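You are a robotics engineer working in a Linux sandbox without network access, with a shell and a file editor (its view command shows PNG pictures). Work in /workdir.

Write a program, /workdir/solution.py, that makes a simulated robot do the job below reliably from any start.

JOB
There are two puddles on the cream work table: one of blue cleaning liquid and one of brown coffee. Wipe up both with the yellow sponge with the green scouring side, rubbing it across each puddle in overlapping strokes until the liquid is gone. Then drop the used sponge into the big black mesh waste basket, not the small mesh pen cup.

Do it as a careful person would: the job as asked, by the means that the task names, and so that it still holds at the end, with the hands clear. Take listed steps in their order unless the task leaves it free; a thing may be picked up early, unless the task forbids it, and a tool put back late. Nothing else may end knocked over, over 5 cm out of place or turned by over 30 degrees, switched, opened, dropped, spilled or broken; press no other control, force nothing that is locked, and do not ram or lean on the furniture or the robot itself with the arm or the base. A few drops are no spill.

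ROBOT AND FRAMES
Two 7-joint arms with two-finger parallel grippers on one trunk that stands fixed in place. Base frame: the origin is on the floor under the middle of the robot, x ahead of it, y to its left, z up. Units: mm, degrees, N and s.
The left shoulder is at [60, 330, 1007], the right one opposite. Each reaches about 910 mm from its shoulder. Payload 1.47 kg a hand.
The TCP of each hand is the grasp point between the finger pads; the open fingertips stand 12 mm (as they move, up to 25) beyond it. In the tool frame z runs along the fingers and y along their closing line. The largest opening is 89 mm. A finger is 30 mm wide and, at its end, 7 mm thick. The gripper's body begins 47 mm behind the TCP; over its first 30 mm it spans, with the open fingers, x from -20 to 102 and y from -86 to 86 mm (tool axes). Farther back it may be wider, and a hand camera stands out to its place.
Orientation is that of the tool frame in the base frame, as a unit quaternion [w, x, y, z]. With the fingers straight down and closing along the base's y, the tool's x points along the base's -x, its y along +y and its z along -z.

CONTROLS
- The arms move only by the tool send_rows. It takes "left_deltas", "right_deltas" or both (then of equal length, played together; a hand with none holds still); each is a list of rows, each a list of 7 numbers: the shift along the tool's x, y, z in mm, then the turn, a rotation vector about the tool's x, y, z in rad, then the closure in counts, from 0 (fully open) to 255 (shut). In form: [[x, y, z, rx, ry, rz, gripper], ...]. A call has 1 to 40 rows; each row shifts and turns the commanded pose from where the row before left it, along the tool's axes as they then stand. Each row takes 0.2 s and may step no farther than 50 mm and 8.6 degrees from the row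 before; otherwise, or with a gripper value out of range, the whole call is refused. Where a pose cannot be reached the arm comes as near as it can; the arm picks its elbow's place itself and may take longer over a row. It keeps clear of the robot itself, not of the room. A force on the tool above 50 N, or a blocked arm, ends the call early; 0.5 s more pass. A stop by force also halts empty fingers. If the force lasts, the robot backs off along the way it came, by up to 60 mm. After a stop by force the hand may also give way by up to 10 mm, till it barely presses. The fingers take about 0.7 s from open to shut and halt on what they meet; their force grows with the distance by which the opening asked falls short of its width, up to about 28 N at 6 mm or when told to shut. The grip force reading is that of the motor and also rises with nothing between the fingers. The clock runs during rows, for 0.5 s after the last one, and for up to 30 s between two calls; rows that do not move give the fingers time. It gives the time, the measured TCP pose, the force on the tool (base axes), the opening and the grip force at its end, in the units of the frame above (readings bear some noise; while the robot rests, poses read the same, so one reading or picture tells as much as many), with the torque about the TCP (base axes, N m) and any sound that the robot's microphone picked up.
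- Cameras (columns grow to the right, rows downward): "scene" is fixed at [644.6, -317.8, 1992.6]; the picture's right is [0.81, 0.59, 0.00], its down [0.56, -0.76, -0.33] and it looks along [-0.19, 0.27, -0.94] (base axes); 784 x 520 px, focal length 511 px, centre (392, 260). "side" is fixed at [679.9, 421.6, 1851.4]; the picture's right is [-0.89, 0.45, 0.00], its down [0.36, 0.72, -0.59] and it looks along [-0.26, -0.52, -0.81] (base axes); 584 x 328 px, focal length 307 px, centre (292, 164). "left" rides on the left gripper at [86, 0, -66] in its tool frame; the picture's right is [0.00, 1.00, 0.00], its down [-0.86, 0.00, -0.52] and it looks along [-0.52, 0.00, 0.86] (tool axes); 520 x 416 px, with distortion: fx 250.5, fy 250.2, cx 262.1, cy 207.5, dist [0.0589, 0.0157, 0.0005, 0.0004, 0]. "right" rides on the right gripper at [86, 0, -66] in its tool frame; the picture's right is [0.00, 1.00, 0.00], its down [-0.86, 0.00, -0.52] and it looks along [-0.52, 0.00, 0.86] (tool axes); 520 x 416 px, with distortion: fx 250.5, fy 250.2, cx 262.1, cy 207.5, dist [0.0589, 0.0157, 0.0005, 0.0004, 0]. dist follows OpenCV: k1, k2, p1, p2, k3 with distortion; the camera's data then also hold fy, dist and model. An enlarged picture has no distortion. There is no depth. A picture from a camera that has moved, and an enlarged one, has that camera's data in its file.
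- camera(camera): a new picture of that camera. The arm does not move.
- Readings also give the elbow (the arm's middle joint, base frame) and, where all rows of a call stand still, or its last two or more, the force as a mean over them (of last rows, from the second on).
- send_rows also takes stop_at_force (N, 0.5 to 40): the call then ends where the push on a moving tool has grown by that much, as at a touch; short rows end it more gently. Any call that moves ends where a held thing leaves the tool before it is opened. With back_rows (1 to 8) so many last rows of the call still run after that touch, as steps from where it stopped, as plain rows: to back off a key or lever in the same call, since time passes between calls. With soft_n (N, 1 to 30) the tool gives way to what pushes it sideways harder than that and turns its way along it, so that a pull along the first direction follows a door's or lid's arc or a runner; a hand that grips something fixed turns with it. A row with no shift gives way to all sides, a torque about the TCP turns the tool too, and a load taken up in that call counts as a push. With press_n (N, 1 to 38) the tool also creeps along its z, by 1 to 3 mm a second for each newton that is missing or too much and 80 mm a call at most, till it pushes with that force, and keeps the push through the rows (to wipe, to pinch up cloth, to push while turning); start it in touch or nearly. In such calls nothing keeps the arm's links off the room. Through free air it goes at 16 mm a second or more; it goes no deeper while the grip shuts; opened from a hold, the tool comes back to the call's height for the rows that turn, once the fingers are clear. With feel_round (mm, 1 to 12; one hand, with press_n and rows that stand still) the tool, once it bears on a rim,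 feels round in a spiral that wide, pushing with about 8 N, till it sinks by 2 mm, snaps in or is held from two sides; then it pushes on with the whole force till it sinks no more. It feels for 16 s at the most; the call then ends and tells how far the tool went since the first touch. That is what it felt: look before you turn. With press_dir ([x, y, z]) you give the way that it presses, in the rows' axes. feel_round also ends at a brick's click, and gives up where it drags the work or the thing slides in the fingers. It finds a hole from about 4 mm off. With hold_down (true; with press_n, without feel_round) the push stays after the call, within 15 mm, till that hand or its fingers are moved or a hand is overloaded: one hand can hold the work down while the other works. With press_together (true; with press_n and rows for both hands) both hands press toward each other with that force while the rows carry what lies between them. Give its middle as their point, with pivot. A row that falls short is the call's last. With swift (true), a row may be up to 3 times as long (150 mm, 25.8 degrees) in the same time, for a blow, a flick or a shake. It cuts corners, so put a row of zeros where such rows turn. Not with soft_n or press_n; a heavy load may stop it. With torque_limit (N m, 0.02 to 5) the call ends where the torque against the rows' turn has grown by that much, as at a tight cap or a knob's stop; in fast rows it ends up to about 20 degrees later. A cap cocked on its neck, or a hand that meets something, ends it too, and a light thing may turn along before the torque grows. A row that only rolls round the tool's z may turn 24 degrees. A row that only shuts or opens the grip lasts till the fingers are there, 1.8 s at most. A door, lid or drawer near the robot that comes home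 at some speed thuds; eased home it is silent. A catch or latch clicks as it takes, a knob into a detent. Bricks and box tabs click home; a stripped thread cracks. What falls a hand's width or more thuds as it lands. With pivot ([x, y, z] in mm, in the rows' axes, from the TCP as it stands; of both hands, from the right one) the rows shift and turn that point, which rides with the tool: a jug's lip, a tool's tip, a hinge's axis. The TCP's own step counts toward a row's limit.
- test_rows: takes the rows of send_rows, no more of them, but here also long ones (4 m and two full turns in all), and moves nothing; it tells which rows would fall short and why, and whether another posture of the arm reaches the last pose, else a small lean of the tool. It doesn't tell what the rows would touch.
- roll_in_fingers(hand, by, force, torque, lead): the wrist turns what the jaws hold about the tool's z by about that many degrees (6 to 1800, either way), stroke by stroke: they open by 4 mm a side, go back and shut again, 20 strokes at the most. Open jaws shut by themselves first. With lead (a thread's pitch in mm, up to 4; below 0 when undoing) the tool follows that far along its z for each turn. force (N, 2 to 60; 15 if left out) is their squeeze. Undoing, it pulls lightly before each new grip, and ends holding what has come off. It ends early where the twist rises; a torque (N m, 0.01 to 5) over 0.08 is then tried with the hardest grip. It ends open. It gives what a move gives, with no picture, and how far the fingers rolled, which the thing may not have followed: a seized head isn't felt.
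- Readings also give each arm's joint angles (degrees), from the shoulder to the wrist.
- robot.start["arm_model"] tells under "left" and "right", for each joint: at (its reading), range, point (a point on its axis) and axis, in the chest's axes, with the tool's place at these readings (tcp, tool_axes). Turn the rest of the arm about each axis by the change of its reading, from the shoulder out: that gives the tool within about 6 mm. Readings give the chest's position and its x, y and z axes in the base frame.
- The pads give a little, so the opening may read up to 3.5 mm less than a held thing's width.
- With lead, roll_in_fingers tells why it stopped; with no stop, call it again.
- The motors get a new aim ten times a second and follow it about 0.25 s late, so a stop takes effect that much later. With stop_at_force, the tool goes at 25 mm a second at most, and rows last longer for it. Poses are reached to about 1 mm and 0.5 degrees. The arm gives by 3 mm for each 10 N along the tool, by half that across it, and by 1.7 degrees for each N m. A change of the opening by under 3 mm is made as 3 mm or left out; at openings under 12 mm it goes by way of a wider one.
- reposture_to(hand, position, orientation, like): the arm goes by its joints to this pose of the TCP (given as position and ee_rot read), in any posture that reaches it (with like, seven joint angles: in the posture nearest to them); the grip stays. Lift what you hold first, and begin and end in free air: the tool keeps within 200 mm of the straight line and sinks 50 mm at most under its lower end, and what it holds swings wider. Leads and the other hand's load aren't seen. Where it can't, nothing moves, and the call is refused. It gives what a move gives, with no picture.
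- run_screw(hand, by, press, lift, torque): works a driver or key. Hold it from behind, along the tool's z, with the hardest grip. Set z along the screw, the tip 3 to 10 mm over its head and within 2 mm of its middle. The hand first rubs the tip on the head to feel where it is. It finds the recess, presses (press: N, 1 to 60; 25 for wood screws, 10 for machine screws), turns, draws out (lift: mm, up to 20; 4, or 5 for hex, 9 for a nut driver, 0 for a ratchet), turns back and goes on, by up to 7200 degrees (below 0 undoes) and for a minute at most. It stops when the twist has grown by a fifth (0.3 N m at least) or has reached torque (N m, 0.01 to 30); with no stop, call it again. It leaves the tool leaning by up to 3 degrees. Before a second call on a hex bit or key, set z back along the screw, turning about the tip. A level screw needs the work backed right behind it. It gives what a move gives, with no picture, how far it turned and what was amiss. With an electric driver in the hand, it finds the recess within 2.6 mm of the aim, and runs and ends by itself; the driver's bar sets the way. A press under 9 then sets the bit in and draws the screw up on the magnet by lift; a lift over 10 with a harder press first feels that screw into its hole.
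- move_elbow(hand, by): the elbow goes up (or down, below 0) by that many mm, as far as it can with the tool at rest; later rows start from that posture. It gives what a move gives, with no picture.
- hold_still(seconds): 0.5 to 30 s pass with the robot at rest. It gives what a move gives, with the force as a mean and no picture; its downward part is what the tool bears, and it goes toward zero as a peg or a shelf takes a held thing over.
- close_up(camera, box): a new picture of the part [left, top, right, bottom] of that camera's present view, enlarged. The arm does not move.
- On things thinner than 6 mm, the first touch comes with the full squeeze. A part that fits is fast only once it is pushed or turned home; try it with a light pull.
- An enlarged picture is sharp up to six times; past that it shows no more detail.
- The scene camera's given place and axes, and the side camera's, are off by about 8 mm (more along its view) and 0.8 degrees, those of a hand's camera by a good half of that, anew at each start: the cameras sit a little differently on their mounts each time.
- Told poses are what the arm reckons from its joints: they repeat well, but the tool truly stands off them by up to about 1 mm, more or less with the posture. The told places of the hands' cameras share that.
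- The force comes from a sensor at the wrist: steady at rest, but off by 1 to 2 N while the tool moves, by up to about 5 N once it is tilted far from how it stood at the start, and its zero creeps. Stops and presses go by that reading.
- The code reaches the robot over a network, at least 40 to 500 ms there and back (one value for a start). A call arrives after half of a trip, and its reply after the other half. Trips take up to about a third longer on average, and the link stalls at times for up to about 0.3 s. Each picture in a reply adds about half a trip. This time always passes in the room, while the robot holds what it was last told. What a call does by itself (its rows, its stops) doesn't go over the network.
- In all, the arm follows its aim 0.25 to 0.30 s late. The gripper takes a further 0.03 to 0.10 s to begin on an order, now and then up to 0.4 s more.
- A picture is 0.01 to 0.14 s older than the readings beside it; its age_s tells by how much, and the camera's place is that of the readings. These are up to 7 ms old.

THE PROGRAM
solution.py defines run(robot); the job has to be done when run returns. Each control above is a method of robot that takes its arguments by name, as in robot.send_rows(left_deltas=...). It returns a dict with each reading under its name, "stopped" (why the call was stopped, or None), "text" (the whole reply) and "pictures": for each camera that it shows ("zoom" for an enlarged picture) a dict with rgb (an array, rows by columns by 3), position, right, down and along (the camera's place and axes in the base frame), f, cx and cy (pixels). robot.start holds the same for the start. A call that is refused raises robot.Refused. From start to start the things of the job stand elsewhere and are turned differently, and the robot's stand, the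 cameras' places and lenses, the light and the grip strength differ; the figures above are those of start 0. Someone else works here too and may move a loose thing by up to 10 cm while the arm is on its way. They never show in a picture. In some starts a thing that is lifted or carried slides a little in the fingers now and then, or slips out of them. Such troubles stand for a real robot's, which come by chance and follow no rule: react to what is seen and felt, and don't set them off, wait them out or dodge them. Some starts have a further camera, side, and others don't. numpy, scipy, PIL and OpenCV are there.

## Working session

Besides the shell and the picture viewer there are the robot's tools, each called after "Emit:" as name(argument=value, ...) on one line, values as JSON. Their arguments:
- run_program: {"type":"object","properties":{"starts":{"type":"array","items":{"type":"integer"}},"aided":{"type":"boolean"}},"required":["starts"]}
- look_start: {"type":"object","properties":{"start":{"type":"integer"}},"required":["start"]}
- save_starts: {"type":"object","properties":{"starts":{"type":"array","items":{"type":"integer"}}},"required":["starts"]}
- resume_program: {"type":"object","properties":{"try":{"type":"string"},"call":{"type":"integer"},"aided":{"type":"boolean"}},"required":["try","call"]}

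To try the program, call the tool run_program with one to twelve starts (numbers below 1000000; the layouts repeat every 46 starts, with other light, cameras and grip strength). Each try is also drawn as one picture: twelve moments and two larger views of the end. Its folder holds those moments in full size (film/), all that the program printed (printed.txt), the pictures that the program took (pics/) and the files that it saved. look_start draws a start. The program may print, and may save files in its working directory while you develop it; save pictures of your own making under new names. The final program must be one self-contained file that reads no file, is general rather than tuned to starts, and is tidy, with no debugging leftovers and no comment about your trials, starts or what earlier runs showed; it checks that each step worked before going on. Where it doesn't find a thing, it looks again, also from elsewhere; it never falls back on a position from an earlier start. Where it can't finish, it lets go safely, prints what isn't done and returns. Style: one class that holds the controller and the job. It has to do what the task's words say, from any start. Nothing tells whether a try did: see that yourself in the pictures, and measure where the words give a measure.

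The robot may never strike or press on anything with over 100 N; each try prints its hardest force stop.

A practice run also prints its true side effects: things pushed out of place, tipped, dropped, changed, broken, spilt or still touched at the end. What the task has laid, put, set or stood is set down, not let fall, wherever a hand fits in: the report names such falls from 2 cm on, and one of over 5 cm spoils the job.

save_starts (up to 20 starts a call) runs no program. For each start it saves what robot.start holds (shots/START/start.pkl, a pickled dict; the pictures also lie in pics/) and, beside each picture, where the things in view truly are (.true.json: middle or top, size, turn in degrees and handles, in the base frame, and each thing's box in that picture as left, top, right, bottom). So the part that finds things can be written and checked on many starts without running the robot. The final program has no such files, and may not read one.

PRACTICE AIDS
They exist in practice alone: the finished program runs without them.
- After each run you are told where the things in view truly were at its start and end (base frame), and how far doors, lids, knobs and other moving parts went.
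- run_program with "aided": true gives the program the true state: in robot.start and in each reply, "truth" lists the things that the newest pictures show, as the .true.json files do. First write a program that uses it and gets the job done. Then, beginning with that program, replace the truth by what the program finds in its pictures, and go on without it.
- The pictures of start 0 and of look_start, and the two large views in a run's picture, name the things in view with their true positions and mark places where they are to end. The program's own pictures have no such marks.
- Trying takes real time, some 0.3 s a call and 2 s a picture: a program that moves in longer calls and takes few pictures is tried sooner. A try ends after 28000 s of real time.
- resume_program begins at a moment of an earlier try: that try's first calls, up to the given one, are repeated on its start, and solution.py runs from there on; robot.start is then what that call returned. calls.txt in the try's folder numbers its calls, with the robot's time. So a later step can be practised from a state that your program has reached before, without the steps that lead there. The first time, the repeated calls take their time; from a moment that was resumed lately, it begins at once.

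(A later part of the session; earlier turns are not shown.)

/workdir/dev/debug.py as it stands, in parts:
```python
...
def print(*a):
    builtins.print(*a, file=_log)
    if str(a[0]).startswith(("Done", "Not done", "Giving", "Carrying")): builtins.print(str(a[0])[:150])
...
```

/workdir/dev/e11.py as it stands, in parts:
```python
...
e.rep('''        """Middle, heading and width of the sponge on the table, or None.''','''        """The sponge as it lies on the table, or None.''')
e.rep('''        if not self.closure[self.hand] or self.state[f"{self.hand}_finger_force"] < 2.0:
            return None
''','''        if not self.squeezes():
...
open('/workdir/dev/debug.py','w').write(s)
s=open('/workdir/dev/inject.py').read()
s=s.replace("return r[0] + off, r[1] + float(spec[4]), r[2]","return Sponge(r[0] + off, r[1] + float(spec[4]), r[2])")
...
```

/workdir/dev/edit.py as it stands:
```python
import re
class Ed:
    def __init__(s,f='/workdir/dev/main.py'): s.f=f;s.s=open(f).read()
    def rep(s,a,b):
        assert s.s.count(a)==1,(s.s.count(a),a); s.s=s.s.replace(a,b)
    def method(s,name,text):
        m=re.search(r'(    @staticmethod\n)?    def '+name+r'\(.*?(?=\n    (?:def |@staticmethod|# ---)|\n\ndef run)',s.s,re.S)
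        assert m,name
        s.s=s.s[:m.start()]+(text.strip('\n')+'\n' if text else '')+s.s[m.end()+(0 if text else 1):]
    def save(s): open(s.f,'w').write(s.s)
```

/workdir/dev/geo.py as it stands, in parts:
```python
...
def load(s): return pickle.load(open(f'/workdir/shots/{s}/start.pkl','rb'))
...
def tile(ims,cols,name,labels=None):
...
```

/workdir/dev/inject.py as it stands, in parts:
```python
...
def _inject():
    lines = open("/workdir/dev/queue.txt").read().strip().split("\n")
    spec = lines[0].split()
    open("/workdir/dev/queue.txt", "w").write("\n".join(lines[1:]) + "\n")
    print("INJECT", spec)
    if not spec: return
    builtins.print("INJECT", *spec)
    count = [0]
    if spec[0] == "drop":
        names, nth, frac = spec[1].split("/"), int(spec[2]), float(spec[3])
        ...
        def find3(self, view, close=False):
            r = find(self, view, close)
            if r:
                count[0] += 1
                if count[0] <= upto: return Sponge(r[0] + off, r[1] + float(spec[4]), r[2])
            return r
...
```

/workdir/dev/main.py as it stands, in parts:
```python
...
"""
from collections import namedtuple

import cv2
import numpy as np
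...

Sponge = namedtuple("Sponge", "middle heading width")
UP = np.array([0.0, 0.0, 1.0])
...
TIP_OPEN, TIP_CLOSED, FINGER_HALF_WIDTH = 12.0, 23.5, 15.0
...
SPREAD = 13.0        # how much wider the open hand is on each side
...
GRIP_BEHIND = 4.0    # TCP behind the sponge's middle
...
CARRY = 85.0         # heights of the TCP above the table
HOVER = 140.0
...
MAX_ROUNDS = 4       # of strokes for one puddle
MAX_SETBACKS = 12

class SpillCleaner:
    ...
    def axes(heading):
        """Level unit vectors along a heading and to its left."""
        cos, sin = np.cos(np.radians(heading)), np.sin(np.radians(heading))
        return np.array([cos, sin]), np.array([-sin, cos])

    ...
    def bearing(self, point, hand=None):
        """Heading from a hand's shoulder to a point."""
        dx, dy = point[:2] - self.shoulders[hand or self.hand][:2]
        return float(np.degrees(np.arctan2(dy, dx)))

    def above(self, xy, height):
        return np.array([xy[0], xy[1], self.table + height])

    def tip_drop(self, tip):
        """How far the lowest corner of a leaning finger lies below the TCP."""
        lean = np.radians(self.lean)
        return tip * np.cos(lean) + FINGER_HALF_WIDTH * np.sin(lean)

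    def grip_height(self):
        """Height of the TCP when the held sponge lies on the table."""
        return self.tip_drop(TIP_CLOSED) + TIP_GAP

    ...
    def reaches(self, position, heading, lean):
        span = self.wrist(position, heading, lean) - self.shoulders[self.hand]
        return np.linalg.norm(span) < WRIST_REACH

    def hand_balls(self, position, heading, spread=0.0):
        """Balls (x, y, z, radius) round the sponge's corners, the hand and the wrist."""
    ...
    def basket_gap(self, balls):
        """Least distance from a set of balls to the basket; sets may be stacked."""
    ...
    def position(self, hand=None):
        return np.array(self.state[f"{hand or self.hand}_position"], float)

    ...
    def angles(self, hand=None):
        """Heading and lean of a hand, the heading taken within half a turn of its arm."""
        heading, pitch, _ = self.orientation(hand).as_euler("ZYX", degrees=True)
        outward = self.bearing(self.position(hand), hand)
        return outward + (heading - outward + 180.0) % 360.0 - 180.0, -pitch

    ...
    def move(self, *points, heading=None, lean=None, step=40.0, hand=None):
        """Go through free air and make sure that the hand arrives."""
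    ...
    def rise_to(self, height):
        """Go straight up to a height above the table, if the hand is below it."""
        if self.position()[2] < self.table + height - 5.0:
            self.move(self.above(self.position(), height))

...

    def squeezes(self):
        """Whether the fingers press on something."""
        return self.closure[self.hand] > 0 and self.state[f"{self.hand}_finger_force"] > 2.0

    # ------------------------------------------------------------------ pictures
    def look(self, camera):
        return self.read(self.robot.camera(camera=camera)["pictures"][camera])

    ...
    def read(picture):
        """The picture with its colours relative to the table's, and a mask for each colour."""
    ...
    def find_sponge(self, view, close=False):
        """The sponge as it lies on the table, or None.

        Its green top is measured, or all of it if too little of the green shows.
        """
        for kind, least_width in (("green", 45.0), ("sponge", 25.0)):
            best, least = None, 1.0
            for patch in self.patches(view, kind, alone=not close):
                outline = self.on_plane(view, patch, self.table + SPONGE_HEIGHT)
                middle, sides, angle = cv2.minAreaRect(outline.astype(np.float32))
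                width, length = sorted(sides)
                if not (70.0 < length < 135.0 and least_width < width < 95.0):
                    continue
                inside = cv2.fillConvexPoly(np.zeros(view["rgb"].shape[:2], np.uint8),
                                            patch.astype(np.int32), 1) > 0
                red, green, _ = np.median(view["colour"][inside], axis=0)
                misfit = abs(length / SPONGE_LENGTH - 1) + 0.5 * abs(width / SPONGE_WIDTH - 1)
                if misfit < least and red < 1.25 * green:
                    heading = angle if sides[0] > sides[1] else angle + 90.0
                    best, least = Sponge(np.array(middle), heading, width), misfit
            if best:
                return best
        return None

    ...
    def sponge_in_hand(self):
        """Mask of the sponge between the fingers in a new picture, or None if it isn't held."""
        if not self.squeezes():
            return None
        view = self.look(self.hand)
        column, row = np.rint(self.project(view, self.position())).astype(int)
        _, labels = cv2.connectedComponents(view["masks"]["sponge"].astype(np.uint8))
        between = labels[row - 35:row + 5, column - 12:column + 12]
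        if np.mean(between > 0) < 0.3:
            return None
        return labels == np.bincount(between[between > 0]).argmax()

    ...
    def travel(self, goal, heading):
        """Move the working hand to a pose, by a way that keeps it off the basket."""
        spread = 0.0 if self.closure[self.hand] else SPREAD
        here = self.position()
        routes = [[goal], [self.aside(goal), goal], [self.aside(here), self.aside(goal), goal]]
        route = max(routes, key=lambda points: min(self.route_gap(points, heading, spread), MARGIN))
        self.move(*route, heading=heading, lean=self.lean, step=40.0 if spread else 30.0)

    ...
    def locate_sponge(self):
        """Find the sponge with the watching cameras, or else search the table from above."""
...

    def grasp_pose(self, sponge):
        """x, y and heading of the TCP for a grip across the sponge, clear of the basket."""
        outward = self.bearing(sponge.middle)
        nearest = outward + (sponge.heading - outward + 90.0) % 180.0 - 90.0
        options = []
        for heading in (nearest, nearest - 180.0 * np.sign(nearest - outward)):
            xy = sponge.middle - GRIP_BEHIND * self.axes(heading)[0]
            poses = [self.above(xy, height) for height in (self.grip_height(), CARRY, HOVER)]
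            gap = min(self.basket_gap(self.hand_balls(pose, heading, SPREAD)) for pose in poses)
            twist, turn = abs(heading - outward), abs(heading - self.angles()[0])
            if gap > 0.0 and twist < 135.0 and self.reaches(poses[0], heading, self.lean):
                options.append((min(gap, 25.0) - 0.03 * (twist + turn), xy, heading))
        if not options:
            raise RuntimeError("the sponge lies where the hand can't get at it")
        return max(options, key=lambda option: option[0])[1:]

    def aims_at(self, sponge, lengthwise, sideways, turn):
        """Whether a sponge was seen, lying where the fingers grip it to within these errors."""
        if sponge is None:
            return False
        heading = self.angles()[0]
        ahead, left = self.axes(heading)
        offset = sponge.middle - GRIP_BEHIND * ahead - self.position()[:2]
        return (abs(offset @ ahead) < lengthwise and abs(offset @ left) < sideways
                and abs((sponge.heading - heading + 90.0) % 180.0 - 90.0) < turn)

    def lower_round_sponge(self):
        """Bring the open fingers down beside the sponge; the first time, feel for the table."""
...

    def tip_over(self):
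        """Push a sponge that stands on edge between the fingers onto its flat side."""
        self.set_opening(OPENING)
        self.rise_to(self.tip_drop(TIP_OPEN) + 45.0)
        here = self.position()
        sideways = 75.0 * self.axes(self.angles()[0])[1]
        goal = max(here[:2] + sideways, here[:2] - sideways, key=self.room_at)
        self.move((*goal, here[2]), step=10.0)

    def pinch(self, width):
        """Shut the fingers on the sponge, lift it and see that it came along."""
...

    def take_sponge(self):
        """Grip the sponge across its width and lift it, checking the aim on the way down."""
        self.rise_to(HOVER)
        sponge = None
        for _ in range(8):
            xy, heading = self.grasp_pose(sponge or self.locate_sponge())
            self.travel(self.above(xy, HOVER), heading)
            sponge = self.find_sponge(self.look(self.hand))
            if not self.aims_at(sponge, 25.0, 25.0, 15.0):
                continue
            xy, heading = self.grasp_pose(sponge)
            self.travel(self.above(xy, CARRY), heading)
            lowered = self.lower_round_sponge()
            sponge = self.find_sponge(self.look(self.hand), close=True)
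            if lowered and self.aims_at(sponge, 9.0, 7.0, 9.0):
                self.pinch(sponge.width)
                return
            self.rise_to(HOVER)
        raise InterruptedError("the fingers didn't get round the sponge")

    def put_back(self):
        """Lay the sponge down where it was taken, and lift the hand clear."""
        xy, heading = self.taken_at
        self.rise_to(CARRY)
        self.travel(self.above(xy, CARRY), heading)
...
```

Emit:
run_program(starts=[184,188,190,196,200,202])

```text
start 184: the program ran to its end; ended at 98 s after 61 calls; force stops 0; side effects: none; picture: runs/015_start184/film.png
truly, at the start (base frame, mm): sponge middle [443.0, 40.0, 863.0]; waste paper basket middle [537.0, -224.0, 992.0], turned -88.0 degrees
truly, at the end (base frame, mm): sponge middle [619.0, -28.0, 863.0]; waste paper basket middle [537.0, -224.0, 992.0], turned -88.0 degrees; red fine liner middle [707.0, -65.0, 917.0], turned -90.0 degrees; blue fine liner middle [707.0, -93.0, 917.0], turned -90.0 degrees; top right small parts cabinet drawer middle [935.0, 354.0, 1095.0], slid to 0.0 (shut 0.0, open 125.0); second right small parts cabinet drawer middle [935.0, 354.0, 1022.0], slid to 0.0 (shut 0.0, open 125.0); pen stand middle [705.0, -135.0, 879.0], turned -90.0 degrees; hex key middle [669.0, 365.0, 849.0], turned -88.0 degrees
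truly, parts that move: top right small parts cabinet drawer slides from 0 (shut) to 125 (open) mm: 0 at the start, 0 to 0 on the way, 0 at the end; second right small parts cabinet drawer slides from 0 (shut) to 125 (open) mm: 0 at the start, 0 to 0 on the way, 0 at the end; third right small parts cabinet drawer slides from 0 (shut) to 125 (open) mm: 0 at the start, 0 to 0 on the way, 0 at the end; second third small parts cabinet drawer slides from 0 (shut) to 125 (open) mm: 0 at the start, 0 to 0 on the way, 0 at the end; plot key slides from 0 (shut) to 3 (open) mm: -0 at the start, -0 to -0 on the way, -0 at the end; ink pad lid turns from 0 (shut) to 170 (open) degrees: -0 at the start, -0 to -0 on the way, -0 at the end; stop key slides from 0 (shut) to 3 (open) mm: -0 at the start, -0 to -0 on the way, -0 at the end; pen key slides from 0 (shut) to 3 (open) mm: -0 at the start, -0 to -0 on the way, -0 at the end
INJECT drop hold_over_basket/move 1 0.75
Carrying on after a setback: the held thing left the tool
Giving up: the sponge lies where the hand can't get at it
Not done: dropping the sponge into the basket

start 188: the program ran to its end; ended at 103 s after 58 calls; force stops 0; side effects: none; picture: runs/015_start188/film.png
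truly, at the start (base frame, mm): sponge middle [509.0, -45.0, 863.0]; waste paper basket middle [562.0, -351.0, 992.0], turned 10.0 degrees
truly, at the end (base frame, mm): sponge middle [515.0, -344.0, 867.0]; waste paper basket middle [562.0, -351.0, 992.0], turned 10.0 degrees; red fine liner middle [757.0, -115.0, 917.0], turned -90.0 degrees; blue fine liner middle [757.0, -143.0, 917.0], turned -90.0 degrees; top right small parts cabinet drawer middle [985.0, 304.0, 1095.0], slid to 0.0 (shut 0.0, open 125.0); pen stand middle [755.0, -185.0, 879.0], turned -90.0 degrees; second right small parts cabinet drawer middle [985.0, 304.0, 1022.0], slid to 0.0 (shut 0.0, open 125.0)
truly, parts that move: top right small parts cabinet drawer slides from 0 (shut) to 125 (open) mm: 0 at the start, 0 to 0 on the way, 0 at the end; second right small parts cabinet drawer slides from 0 (shut) to 125 (open) mm: 0 at the start, 0 to 0 on the way, 0 at the end; top third small parts cabinet drawer slides from 0 (shut) to 125 (open) mm: 0 at the start, 0 to 0 on the way, 0 at the end; third right small parts cabinet drawer slides from 0 (shut) to 125 (open) mm: 0 at the start, 0 to 0 on the way, 0 at the end; second third small parts cabinet drawer slides from 0 (shut) to 125 (open) mm: 0 at the start, 0 to 0 on the way, 0 at the end; plot key slides from 0 (shut) to 3 (open) mm: -0 at the start, -0 to -0 on the way, -0 at the end; stop key slides from 0 (shut) to 3 (open) mm: -0 at the start, -0 to -0 on the way, -0 at the end; ink pad lid turns from 0 (shut) to 170 (open) degrees: -0 at the start, -0 to -0 on the way, -0 at the end
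INJECT drop hold_over_basket/move 1 0.9
Carrying on after a setback: the held thing left the tool
Done.

start 190: the program ran to its end; ended at 101 s after 60 calls; force stops 0; side effects: none; picture: runs/015_start190/film.png
truly, at the start (base frame, mm): sponge middle [553.0, 122.0, 863.0]; waste paper basket middle [640.0, -300.0, 992.0], turned -90.0 degrees
truly, at the end (base frame, mm): sponge middle [658.0, -314.0, 867.0]; waste paper basket middle [640.0, -300.0, 992.0], turned -90.0 degrees; red fine liner middle [807.0, -115.0, 917.0], turned -90.0 degrees; blue fine liner middle [807.0, -143.0, 917.0], turned -90.0 degrees; pen stand middle [805.0, -185.0, 879.0], turned -90.0 degrees
truly, parts that move: top right small parts cabinet drawer slides from 0 (shut) to 125 (open) mm: 0 at the start, 0 to 0 on the way, 0 at the end; second right small parts cabinet drawer slides from 0 (shut) to 125 (open) mm: 0 at the start, 0 to 0 on the way, 0 at the end; ink pad lid turns from 0 (shut) to 170 (open) degrees: -0 at the start, -0 to -0 on the way, -0 at the end; plot key slides from 0 (shut) to 3 (open) mm: -0 at the start, -0 to -0 on the way, -0 at the end; stop key slides from 0 (shut) to 3 (open) mm: -0 at the start, -0 to -0 on the way, -0 at the end; pen key slides from 0 (shut) to 3 (open) mm: -0 at the start, -0 to -0 on the way, -0 at the end; third right small parts cabinet drawer slides from 0 (shut) to 125 (open) mm: 0 at the start, 0 to 0 on the way, 0 at the end; bottom right small parts cabinet drawer slides from 0 (shut) to 125 (open) mm: 0 at the start, 0 to 0 on the way, 0 at the end
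INJECT drop hold_over_basket/move 1 1.0
Carrying on after a setback: the held thing left the tool
Done.

start 196: the program ran to its end; ended at 129 s after 84 calls; force stops 0; side effects: none; picture: runs/015_start196/film.png
truly, at the start (base frame, mm): sponge middle [531.0, 203.0, 863.0]; waste paper basket middle [567.0, -156.0, 992.0], turned 175.0 degrees
truly, at the end (base frame, mm): sponge middle [590.0, -180.0, 867.0]; waste paper basket middle [567.0, -156.0, 992.0], turned 175.0 degrees; red fine liner middle [757.0, -15.0, 917.0], turned -90.0 degrees; blue fine liner middle [757.0, -43.0, 917.0], turned -90.0 degrees; top right small parts cabinet drawer middle [985.0, 404.0, 1095.0], slid to 0.0 (shut 0.0, open 125.0); second right small parts cabinet drawer middle [985.0, 404.0, 1022.0], slid to 0.0 (shut 0.0, open 125.0); hex key middle [719.0, 415.0, 849.0], turned -88.0 degrees; pen stand middle [755.0, -85.0, 879.0], turned -90.0 degrees
truly, parts that move: top right small parts cabinet drawer slides from 0 (shut) to 125 (open) mm: 0 at the start, 0 to 0 on the way, 0 at the end; second right small parts cabinet drawer slides from 0 (shut) to 125 (open) mm: 0 at the start, 0 to 0 on the way, 0 at the end; top third small parts cabinet drawer slides from 0 (shut) to 125 (open) mm: 0 at the start, 0 to 0 on the way, 0 at the end; plot key slides from 0 (shut) to 3 (open) mm: -0 at the start, -0 to -0 on the way, -0 at the end; ink pad lid turns from 0 (shut) to 170 (open) degrees: -0 at the start, -0 to -0 on the way, -0 at the end; stop key slides from 0 (shut) to 3 (open) mm: -0 at the start, -0 to -0 on the way, -0 at the end; pen key slides from 0 (shut) to 3 (open) mm: -0 at the start, -0 to -0 on the way, -0 at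 the end; third right small parts cabinet drawer slides from 0 (shut) to 125 (open) mm: 0 at the start, 0 to 0 on the way, 0 at the end
INJECT drop hold_over_basket/move 1 0.8
Carrying on after a setback: the held thing left the tool
Done.

start 200: the program ran to its end; ended at 107 s after 58 calls; force stops 0; side effects: none; picture: runs/015_start200/film.png
truly, at the start (base frame, mm): sponge middle [471.0, 398.0, 863.0]; waste paper basket middle [540.0, -200.0, 992.0], turned -90.0 degrees
truly, at the end (base frame, mm): sponge middle [554.0, -223.0, 867.0]; waste paper basket middle [540.0, -200.0, 992.0], turned -90.0 degrees; red fine liner middle [707.0, -15.0, 917.0], turned -90.0 degrees; blue fine liner middle [707.0, -43.0, 917.0], turned -90.0 degrees; top right small parts cabinet drawer middle [935.0, 404.0, 1095.0], slid to 0.0 (shut 0.0, open 125.0); pen stand middle [705.0, -85.0, 879.0], turned -90.0 degrees
truly, parts that move: top right small parts cabinet drawer slides from 0 (shut) to 125 (open) mm: 0 at the start, 0 to 0 on the way, 0 at the end; second right small parts cabinet drawer slides from 0 (shut) to 125 (open) mm: 0 at the start, 0 to 0 on the way, 0 at the end; top third small parts cabinet drawer slides from 0 (shut) to 125 (open) mm: 0 at the start, 0 to 0 on the way, 0 at the end; plot key slides from 0 (shut) to 3 (open) mm: -0 at the start, -0 to -0 on the way, -0 at the end; stop key slides from 0 (shut) to 3 (open) mm: -0 at the start, -0 to -0 on the way, -0 at the end; ink pad lid turns from 0 (shut) to 170 (open) degrees: -0 at the start, -0 to -0 on the way, -0 at the end; pen key slides from 0 (shut) to 3 (open) mm: -0 at the start, -0 to -0 on the way, -0 at the end; park key slides from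 0 (shut) to 3 (open) mm: -0 at the start, -0 to -0 on the way, -0 at the end
INJECT drop hold_over_basket/move 1 0.85
Carrying on after a setback: the held thing left the tool
Done.

start 202: the program ran to its end; ended at 1166 s after 850 calls; force stops 0; side effects: none; picture: runs/015_start202/film.png
truly, at the start (base frame, mm): sponge middle [455.0, 171.0, 863.0]; waste paper basket middle [540.0, -250.0, 992.0], turned -90.0 degrees
truly, at the end (base frame, mm): sponge middle [641.0, 119.0, 894.0]; waste paper basket middle [540.0, -250.0, 992.0], turned -90.0 degrees; red fine liner middle [707.0, -65.0, 917.0], turned -90.0 degrees; blue fine liner middle [707.0, -93.0, 917.0], turned -90.0 degrees; hex key middle [669.0, 365.0, 849.0], turned -88.0 degrees; rubber stamp middle [915.0, 145.0, 886.0], turned -87.0 degrees; pen stand middle [705.0, -135.0, 879.0], turned -90.0 degrees; ink pad lid middle [928.0, 35.0, 868.0], turned to -0.0 degrees (shut 0.0, open 170.0); pen pot middle [940.0, 240.0, 896.0], turned -90.0 degrees; ink pad middle [931.0, 35.0, 855.0], turned -90.0 degrees; eraser middle [978.0, 145.0, 853.0], turned -80.0 degrees; second right small parts cabinet drawer middle [935.0, 354.0, 1022.0], slid to 0.0 (shut 0.0, open 125.0); third right small parts cabinet drawer middle [935.0, 354.0, 949.0], slid to 0.0 (shut 0.0, open 125.0); cross screwdriver middle [705.0, 470.0, 862.0], turned -87.0 degrees; top right small parts cabinet drawer middle [935.0, 354.0, 1095.0], slid to 0.0 (shut 0.0, open 125.0); bottom right small parts cabinet drawer middle [935.0, 354.0, 876.0], slid to 0.0 (shut 0.0, open 125.0)
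truly, parts that move: top right small parts cabinet drawer slides from 0 (shut) to 125 (open) mm: 0 at the start, 0 to 0 on the way, 0 at the end; second right small parts cabinet drawer slides from 0 (shut) to 125 (open) mm: 0 at the start, 0 to 0 on the way, 0 at the end; top third small parts cabinet drawer slides from 0 (shut) to 125 (open) mm: 0 at the start, 0 to 0 on the way, 0 at the end; ink pad lid turns from 0 (shut) to 170 (open) degrees: -0 at the start, -0 to -0 on the way, -0 at the end; plot key slides from 0 (shut) to 3 (open) mm: -0 at the start, -0 to -0 on the way, -0 at the end; stop key slides from 0 (shut) to 3 (open) mm: -0 at the start, -0 to -0 on the way, -0 at the end; pen key slides from 0 (shut) to 3 (open) mm: -0 at the start, -0 to -0 on the way, -0 at the end; park key slides from 0 (shut) to 3 (open) mm: -0 at the start, -0 to -0 on the way, -0 at the end
INJECT tumble 2 roll 9
Carrying on after a setback: injected tumble
Carrying on after a setback: the fingers didn't get round the sponge
Carrying on after a setback: the fingers didn't get round the sponge
Carrying on after a setback: the fingers didn't get round the sponge
Carrying on after a setback: the fingers didn't get round the sponge
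Carrying on after a setback: the fingers didn't get round the sponge
Carrying on after a setback: the fingers didn't get round the sponge
Carrying on after a setback: the fingers didn't get round the sponge
Carrying on after a setback: the fingers didn't get round the sponge
Carrying on after a setback: the fingers didn't get round the sponge
Carrying on after a setback: the fingers didn't get round the sponge
Carrying on after a setback: the fingers didn't get round the sponge
Not done: wiping up the blue puddle, wiping up the coffee puddle, dropping the sponge into the basket
```

```bash
cd /workdir && grep -A14 DROPPED runs/015_start184/log.txt | cut -c1-130;  grep -A22 DROPPED runs/015_start202/log.txt | grep -v find_basket | cut -c1-130; cd dev; python - <<'EOF'
import glob,cv2,os
from geo import tile
fs=sorted(glob.glob(f'/workdir/runs/015_start202/pics/0[5-9]*_left.png'))[:10]+sorted(glob.glob(f'/workdir/runs/015_start184/pics/*_scene.png'))[-1:]
tile([cv2.resize(cv2.imread(f)[:,:,::-1],(312,250)) for f in fs],6,'/workdir/view/a.png',[f.split('/')[-3][9:]+' '+os.path.basename(f)[:3] for f in fs])
EOF
```

```text
   DROPPED at [ 572.7  -76.1 1226.6]
Carrying on after a setback: the held thing left the tool
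  94.7 set_opening(89.0) -> None | p[572.8, -76.0, 1226.6] F[0.2, 0.0, -0.1] w88.9 g0.0 q[28, 9, 8, 80, 9, 52, -16]
  96.5 travel([ 636.   118.5 1226.6], -20.2) -> None | p[636.8, 117.5, 1227.1] F[0.3, 0.2, -0.1] w88.9 g0.1 q[21, 13, -1, 66, 0, 7
  96.5 find_basket -> [ 537.1 -227.7]
  96.5 shows_sponge_in_basket({..}, [ -4.9 -11.2]) -> False
  96.5 shows_sponge_in_basket({..}, [ 3.2 10.4]) -> False
  96.5 shows_sponge_in_basket({..}, [-9.8 -2.3]) -> False
  96.5 find_basket -> [ 537.1 -227.7]
  96.5 find_sponge -> ([625.6 -20.3], 21.4, 61.1)
Giving up: the sponge lies where the hand can't get at it
Not done: dropping the sponge into the basket
   DROPPED at [ 630.4  122.4 1017.3]
Carrying on after a setback: injected tumble
  93.4 set_opening(89.0) -> None | p[630.4, 122.5, 1017.3] F[0.1, -0.1, 0.0] w88.9 g0.1 q[25, 8, -5, 109, 1, 38, -1]
  93.4 find_sponge -> ([641.7 124.1], 55.5, 54.6)
  99.4 travel([644.2 132.9 987.6], 55.5) -> None | p[643.4, 132.9, 987.3] F[0.2, -0.1, 0.4] w88.9 g0.1 q[39, 26, -15, 85, -20, 68,
  99.4 find_sponge -> ([628.   98.6], 71.7, 47.7)
  99.4 aims_at(([628.   98.6], 71.7, 47.7), 25.0, 25.0, 15.0) -> False
 101.9 travel([626.8  94.8 987.6], 71.7) -> None | p[627.1, 94.8, 987.5] F[0.2, -0.4, 0.1] w88.9 g0.1 q[42, 34, -16, 70, -16, 82, 
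 101.9 find_sponge -> ([641.7 108.3], 71.7, 47.9)
 101.9 aims_at(([641.7 108.3], 71.7, 47.9), 25.0, 25.0, 15.0) -> True
 104.2 travel([640.4 104.5 932.6], 71.7) -> None | p[640.1, 104.6, 932.5] F[-0.1, -0.4, 0.3] w88.9 g0.0 q[41, 37, -16, 75, -16, 74
 107.9 feel_down(34.6, 4.0, 5.0) -> False | p[640.2, 103.7, 882.8] F[-0.2, -0.9, 2.6] w88.4 g0.1 q[41, 39, -16, 80, -16, 67, 106]
 107.9 find_sponge -> None
 107.9 aims_at(None, 9.0, 7.0, 9.0) -> False
 110.4 find_sponge -> None
 110.4 find_sponge -> ([673.3 141. ], 66.7, 34.5)
 114.8 travel([673.1 157.2 987.6], 66.7) -> None | p[672.8, 157.8, 988.5] F[-0.2, -0.4, -0.2] w88.4 g0.0 q[35, 35, -17, 70, -16, 7
 114.8 find_sponge -> ([622.1  92.7], 70.2, 54.1)
 114.8 aims_at(([622.1  92.7], 70.2, 54.1), 25.0, 25.0, 15.0) -> False
 117.4 travel([620.7  88.9 987.6], 70.2) -> None | p[620.5, 89.7, 987.2] F[0.0, 0.2, 0.1] w88.4 g0.0 q[43, 32, -16, 74, -17, 80, 1
 117.4 find_sponge -> None
```

View /workdir/view/a.png

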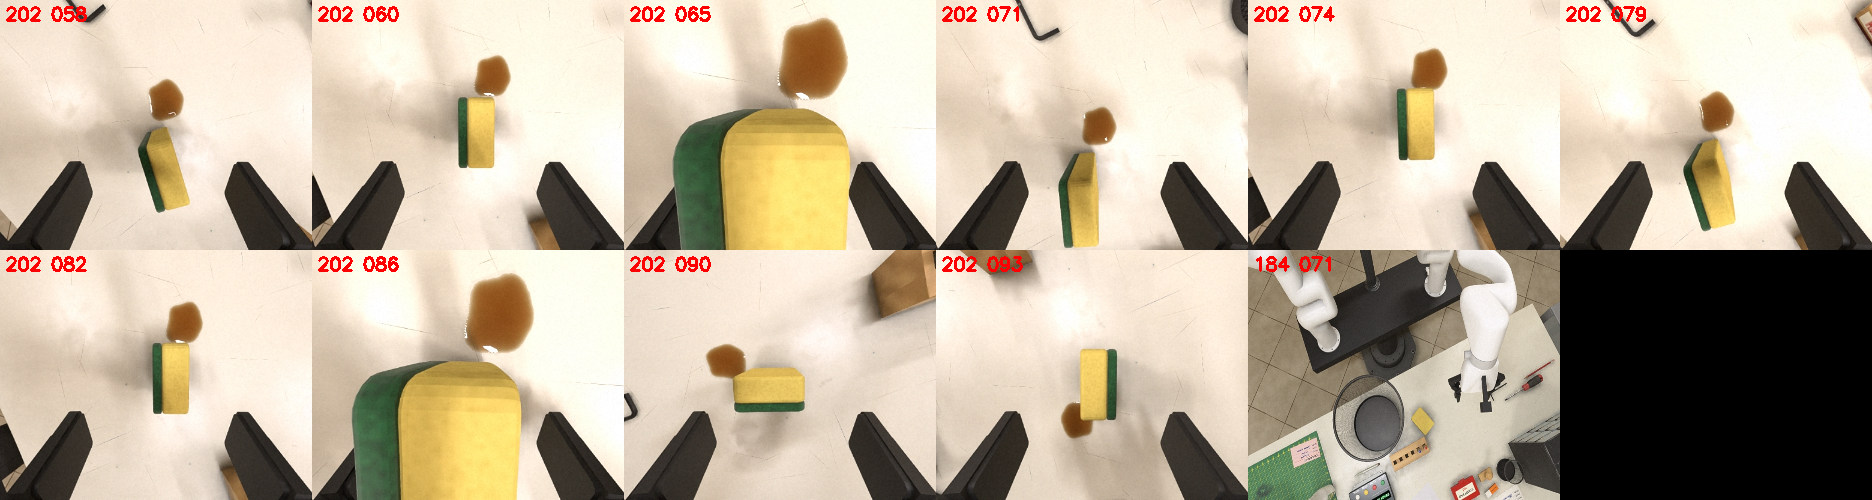

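```bash
cd /workdir && cat > dev/e14.py <<'EOF'
import sys; sys.path.insert(0,'/workdir/dev')
from edit import Ed
e=Ed()
e.rep('"middle heading width")','"middle heading width on_edge")')
e.rep('''        Its green top is measured, or all of it if too little of the green shows.
''','''        Its green top is measured, or all of it if too little of the green shows. From above,
        a sponge on edge shows a stripe of green beside the yellow.
''')
e.rep('''                    best, least = Sponge(np.array(middle), heading, width), misfit
''','''                    on_edge = 0.12 < view["masks"]["green"][inside].mean() < 0.5
                    best, least = Sponge(np.array(middle), heading, width, on_edge), misfit
''')
e.method('grasp_pose','''
    def grasp_pose(self, sponge):
        """x, y and heading of the TCP for a grip across the sponge, clear of the basket.

        Where room is short the grip may be a little askew: the fingers square the sponge up.
        """
        outward = self.bearing(sponge.middle)
        options = []
        for end, skew in product((0.0, 180.0), (0.0, -10.0, 10.0, -20.0, 20.0)):
            twist = (sponge.heading + end + skew - outward + 180.0) % 360.0 - 180.0
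            heading = outward + twist
            xy = sponge.middle - GRIP_BEHIND * self.axes(heading)[0]
            poses = [self.above(xy, height) for height in (self.grip_height(), CARRY, HOVER)]
            gap = min(self.basket_gap(self.hand_balls(pose, heading, SPREAD)) for pose in poses)
            if gap > 0.0 and abs(twist) < 135.0 and self.reaches(poses[0], heading, self.lean):
                effort = 0.03 * (abs(twist) + abs(heading - self.angles()[0])) + 0.6 * abs(skew)
                options.append((min(gap, 25.0) - effort, xy, heading))
        if not options:
            raise RuntimeError("the sponge lies where the hand can't get at it")
        return max(options, key=lambda option: option[0])[1:]
''')
e.rep('''from collections import namedtuple
''','''from collections import namedtuple
from itertools import product
''')
e.rep("def aims_at(self, sponge, lengthwise, sideways, turn):","def aims_at(self, sponge, lengthwise, sideways):")
e.rep("% 180.0 - 90.0) < turn)","% 180.0 - 90.0) < 28.0)")
e.method('tip_over','''
    def tip_over(self):
        """Push a sponge that stands on edge below the open fingers onto its flat side."""
        here, height = self.position()[:2], self.tip_drop(TIP_OPEN) + 42.0
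        sideways = 75.0 * self.axes(self.angles()[0])[1]
        goal = max(here + sideways, here - sideways, key=self.room_at)
        self.move(self.above(here, height), self.above(goal, height), step=10.0)
''')
e.rep('''        if not self.squeezes():
            self.tip_over()
            raise InterruptedError("the sponge didn't lie flat between the fingers")
''','')
e.method('take_sponge','''
    def take_sponge(self):
        """Grip the sponge across its width and lift it, checking the aim on the way down."""
        sponge = None
        for _ in range(6):
            self.rise_to(HOVER)
            xy, heading = self.grasp_pose(sponge or self.locate_sponge())
            self.travel(self.above(xy, HOVER), heading)
            sponge = self.find_sponge(self.look(self.hand))
            if not self.aims_at(sponge, 25.0, 25.0):
                continue
            xy, heading = self.grasp_pose(sponge)
            self.travel(self.above(xy, CARRY), heading)
            if sponge.on_edge:
                self.tip_over()
                sponge = None
                continue
            lowered = self.lower_round_sponge()
            sponge = self.find_sponge(self.look(self.hand), close=True)
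            if lowered and self.aims_at(sponge, 9.0, 7.0):
                self.pinch(sponge.width)
                return
        raise InterruptedError("the fingers didn't get round the sponge")
''')
e.rep('''        return self.closure[self.hand] > 0 and self.state[f"{self.hand}_finger_force"] > 2.0
''','@@')
e.rep('''
    def squeezes(self):
        """Whether the fingers press on something."""
@@''','')
e.rep('''        if not self.squeezes():
''','''        if not self.closure[self.hand] or self.state[f"{self.hand}_finger_force"] < 2.0:
''')
e.rep("MAX_SETBACKS = 12","MAX_SETBACKS = 10")
e.save()
s=open('/workdir/dev/inject.py').read()
s=s.replace("return Sponge(r[0] + off, r[1] + float(spec[4]), r[2])","return Sponge(r[0] + off, r[1] + float(spec[4]), r[2], r[3])")
open('/workdir/dev/inject.py','w').write(s)
EOF
python dev/e14.py && awk 'length>100{print FILENAME":"FNR": "length}' dev/main.py; cat dev/main.py dev/debug.py dev/inject.py > solution.py; python -c "import ast;ast.parse(open('solution.py').read())"
cd dev; python - <<'EOF'
# on_edge flag over all hover views taken so far
import glob,json,cv2,numpy as np,re
from main import SpillCleaner as S, Sponge
from geo import load
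class R: start=load(0)
c=S(R()); c.table=847.
from collections import Counter
cnt=Counter()
for j in sorted(glob.glob('/workdir/runs/0[01]*/pics/*_left.json')):
    run=j.split('/')[-3]
    if run[:3]<'005' or (run=='015_start202' and j[-13:-10]>'120') or (run=='013_start145' and j[-13:-10]>'100'): continue
    d=json.load(open(j))
    if not 1070<d['position'][2]<1095 or d['along'][2]>-0.97: continue
    d={k:np.array(v) if isinstance(v,list) else v for k,v in d.items()}; d['rgb']=cv2.imread(j[:-4]+'png')[:,:,::-1]
    s=c.find_sponge(c.read(d))
    if s: cnt[(run if s.on_edge or run in('015_start202','013_start145','014_start237','014_start150') else 'others',bool(s.on_edge))]+=1
print(cnt)
c.basket=np.array([537,-224.]); print(c.grasp_pose(Sponge(np.array([619,-28.]),21.4,60,False)))
EOF
cat > queue.txt <<'EOF'
drop hold_over_basket/move 1 0.75
drop hold_over_basket/move 1 0.75
tumble 2 roll 9
tumble 2 roll 9
tumble 1 roll 9
drop hold_over_basket/move 1 0.78
EOF
```

```text
Counter({('others', False): 59, ('015_start202', True): 9, ('013_start145', True): 7, ('014_start237', True): 7, ('014_start237', False): 3, ('014_start150', False): 2, ('014_start150', True): 2, ('013_start145', False): 1, ('015_start202', False): 1})Traceback (most recent call last):
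  File "<stdin>", line 18, in <module>
  File "/workdir/dev/main.py", line 636, in grasp_pose
    raise RuntimeError("the sponge lies where the hand can't get at it")
RuntimeError: the sponge lies where the hand can't get at it
```

```bash
cd /workdir && ls && ls dev runs | head -120 && cat dev/queue.txt && wc -l dev/main.py
```

```text
dev
pics
runs
shots
solution.py
start0
view
dev:
base.py
debug.py
e1.py
e10.py
e11.py
e12.py
e13.py
e14.py
e2.py
edit.py
film.py
geo.py
inject.py
insp.py
main.py
main_v2.py
pics.py
queue.txt
resview.py
sheet.py
sum.py
t1.py
t2.py
t3.py
t4.py
t5.py
t6.py
t7.py
t8.py
t9.py

runs:
002_start1
003_start1
004_start12
004_start6
005_start0
005_start10
005_start16
005_start7
006_start0
007_start47
007_start48
007_start49
007_start50
007_start51
007_start52
007_start54
007_start55
007_start57
007_start58
008_start59
008_start60
008_start61
008_start63
008_start64
008_start65
008_start92
008_start93
008_start94
008_start95
008_start96
008_start97
009_start100
009_start101
009_start102
009_start103
009_start104
009_start105
009_start98
009_start99
013_start138
013_start139
013_start141
013_start143
013_start145
013_start147
013_start149
013_start152
014_start145
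014_start149
014_start150
014_start152
014_start191
014_start237
015_start184
015_start188
015_start190
015_start196
015_start200
015_start202
drop hold_over_basket/move 1 0.75
drop hold_over_basket/move 1 0.75
tumble 2 roll 9
tumble 2 roll 9
tumble 1 roll 9
drop hold_over_basket/move 1 0.78
923 dev/main.py
```

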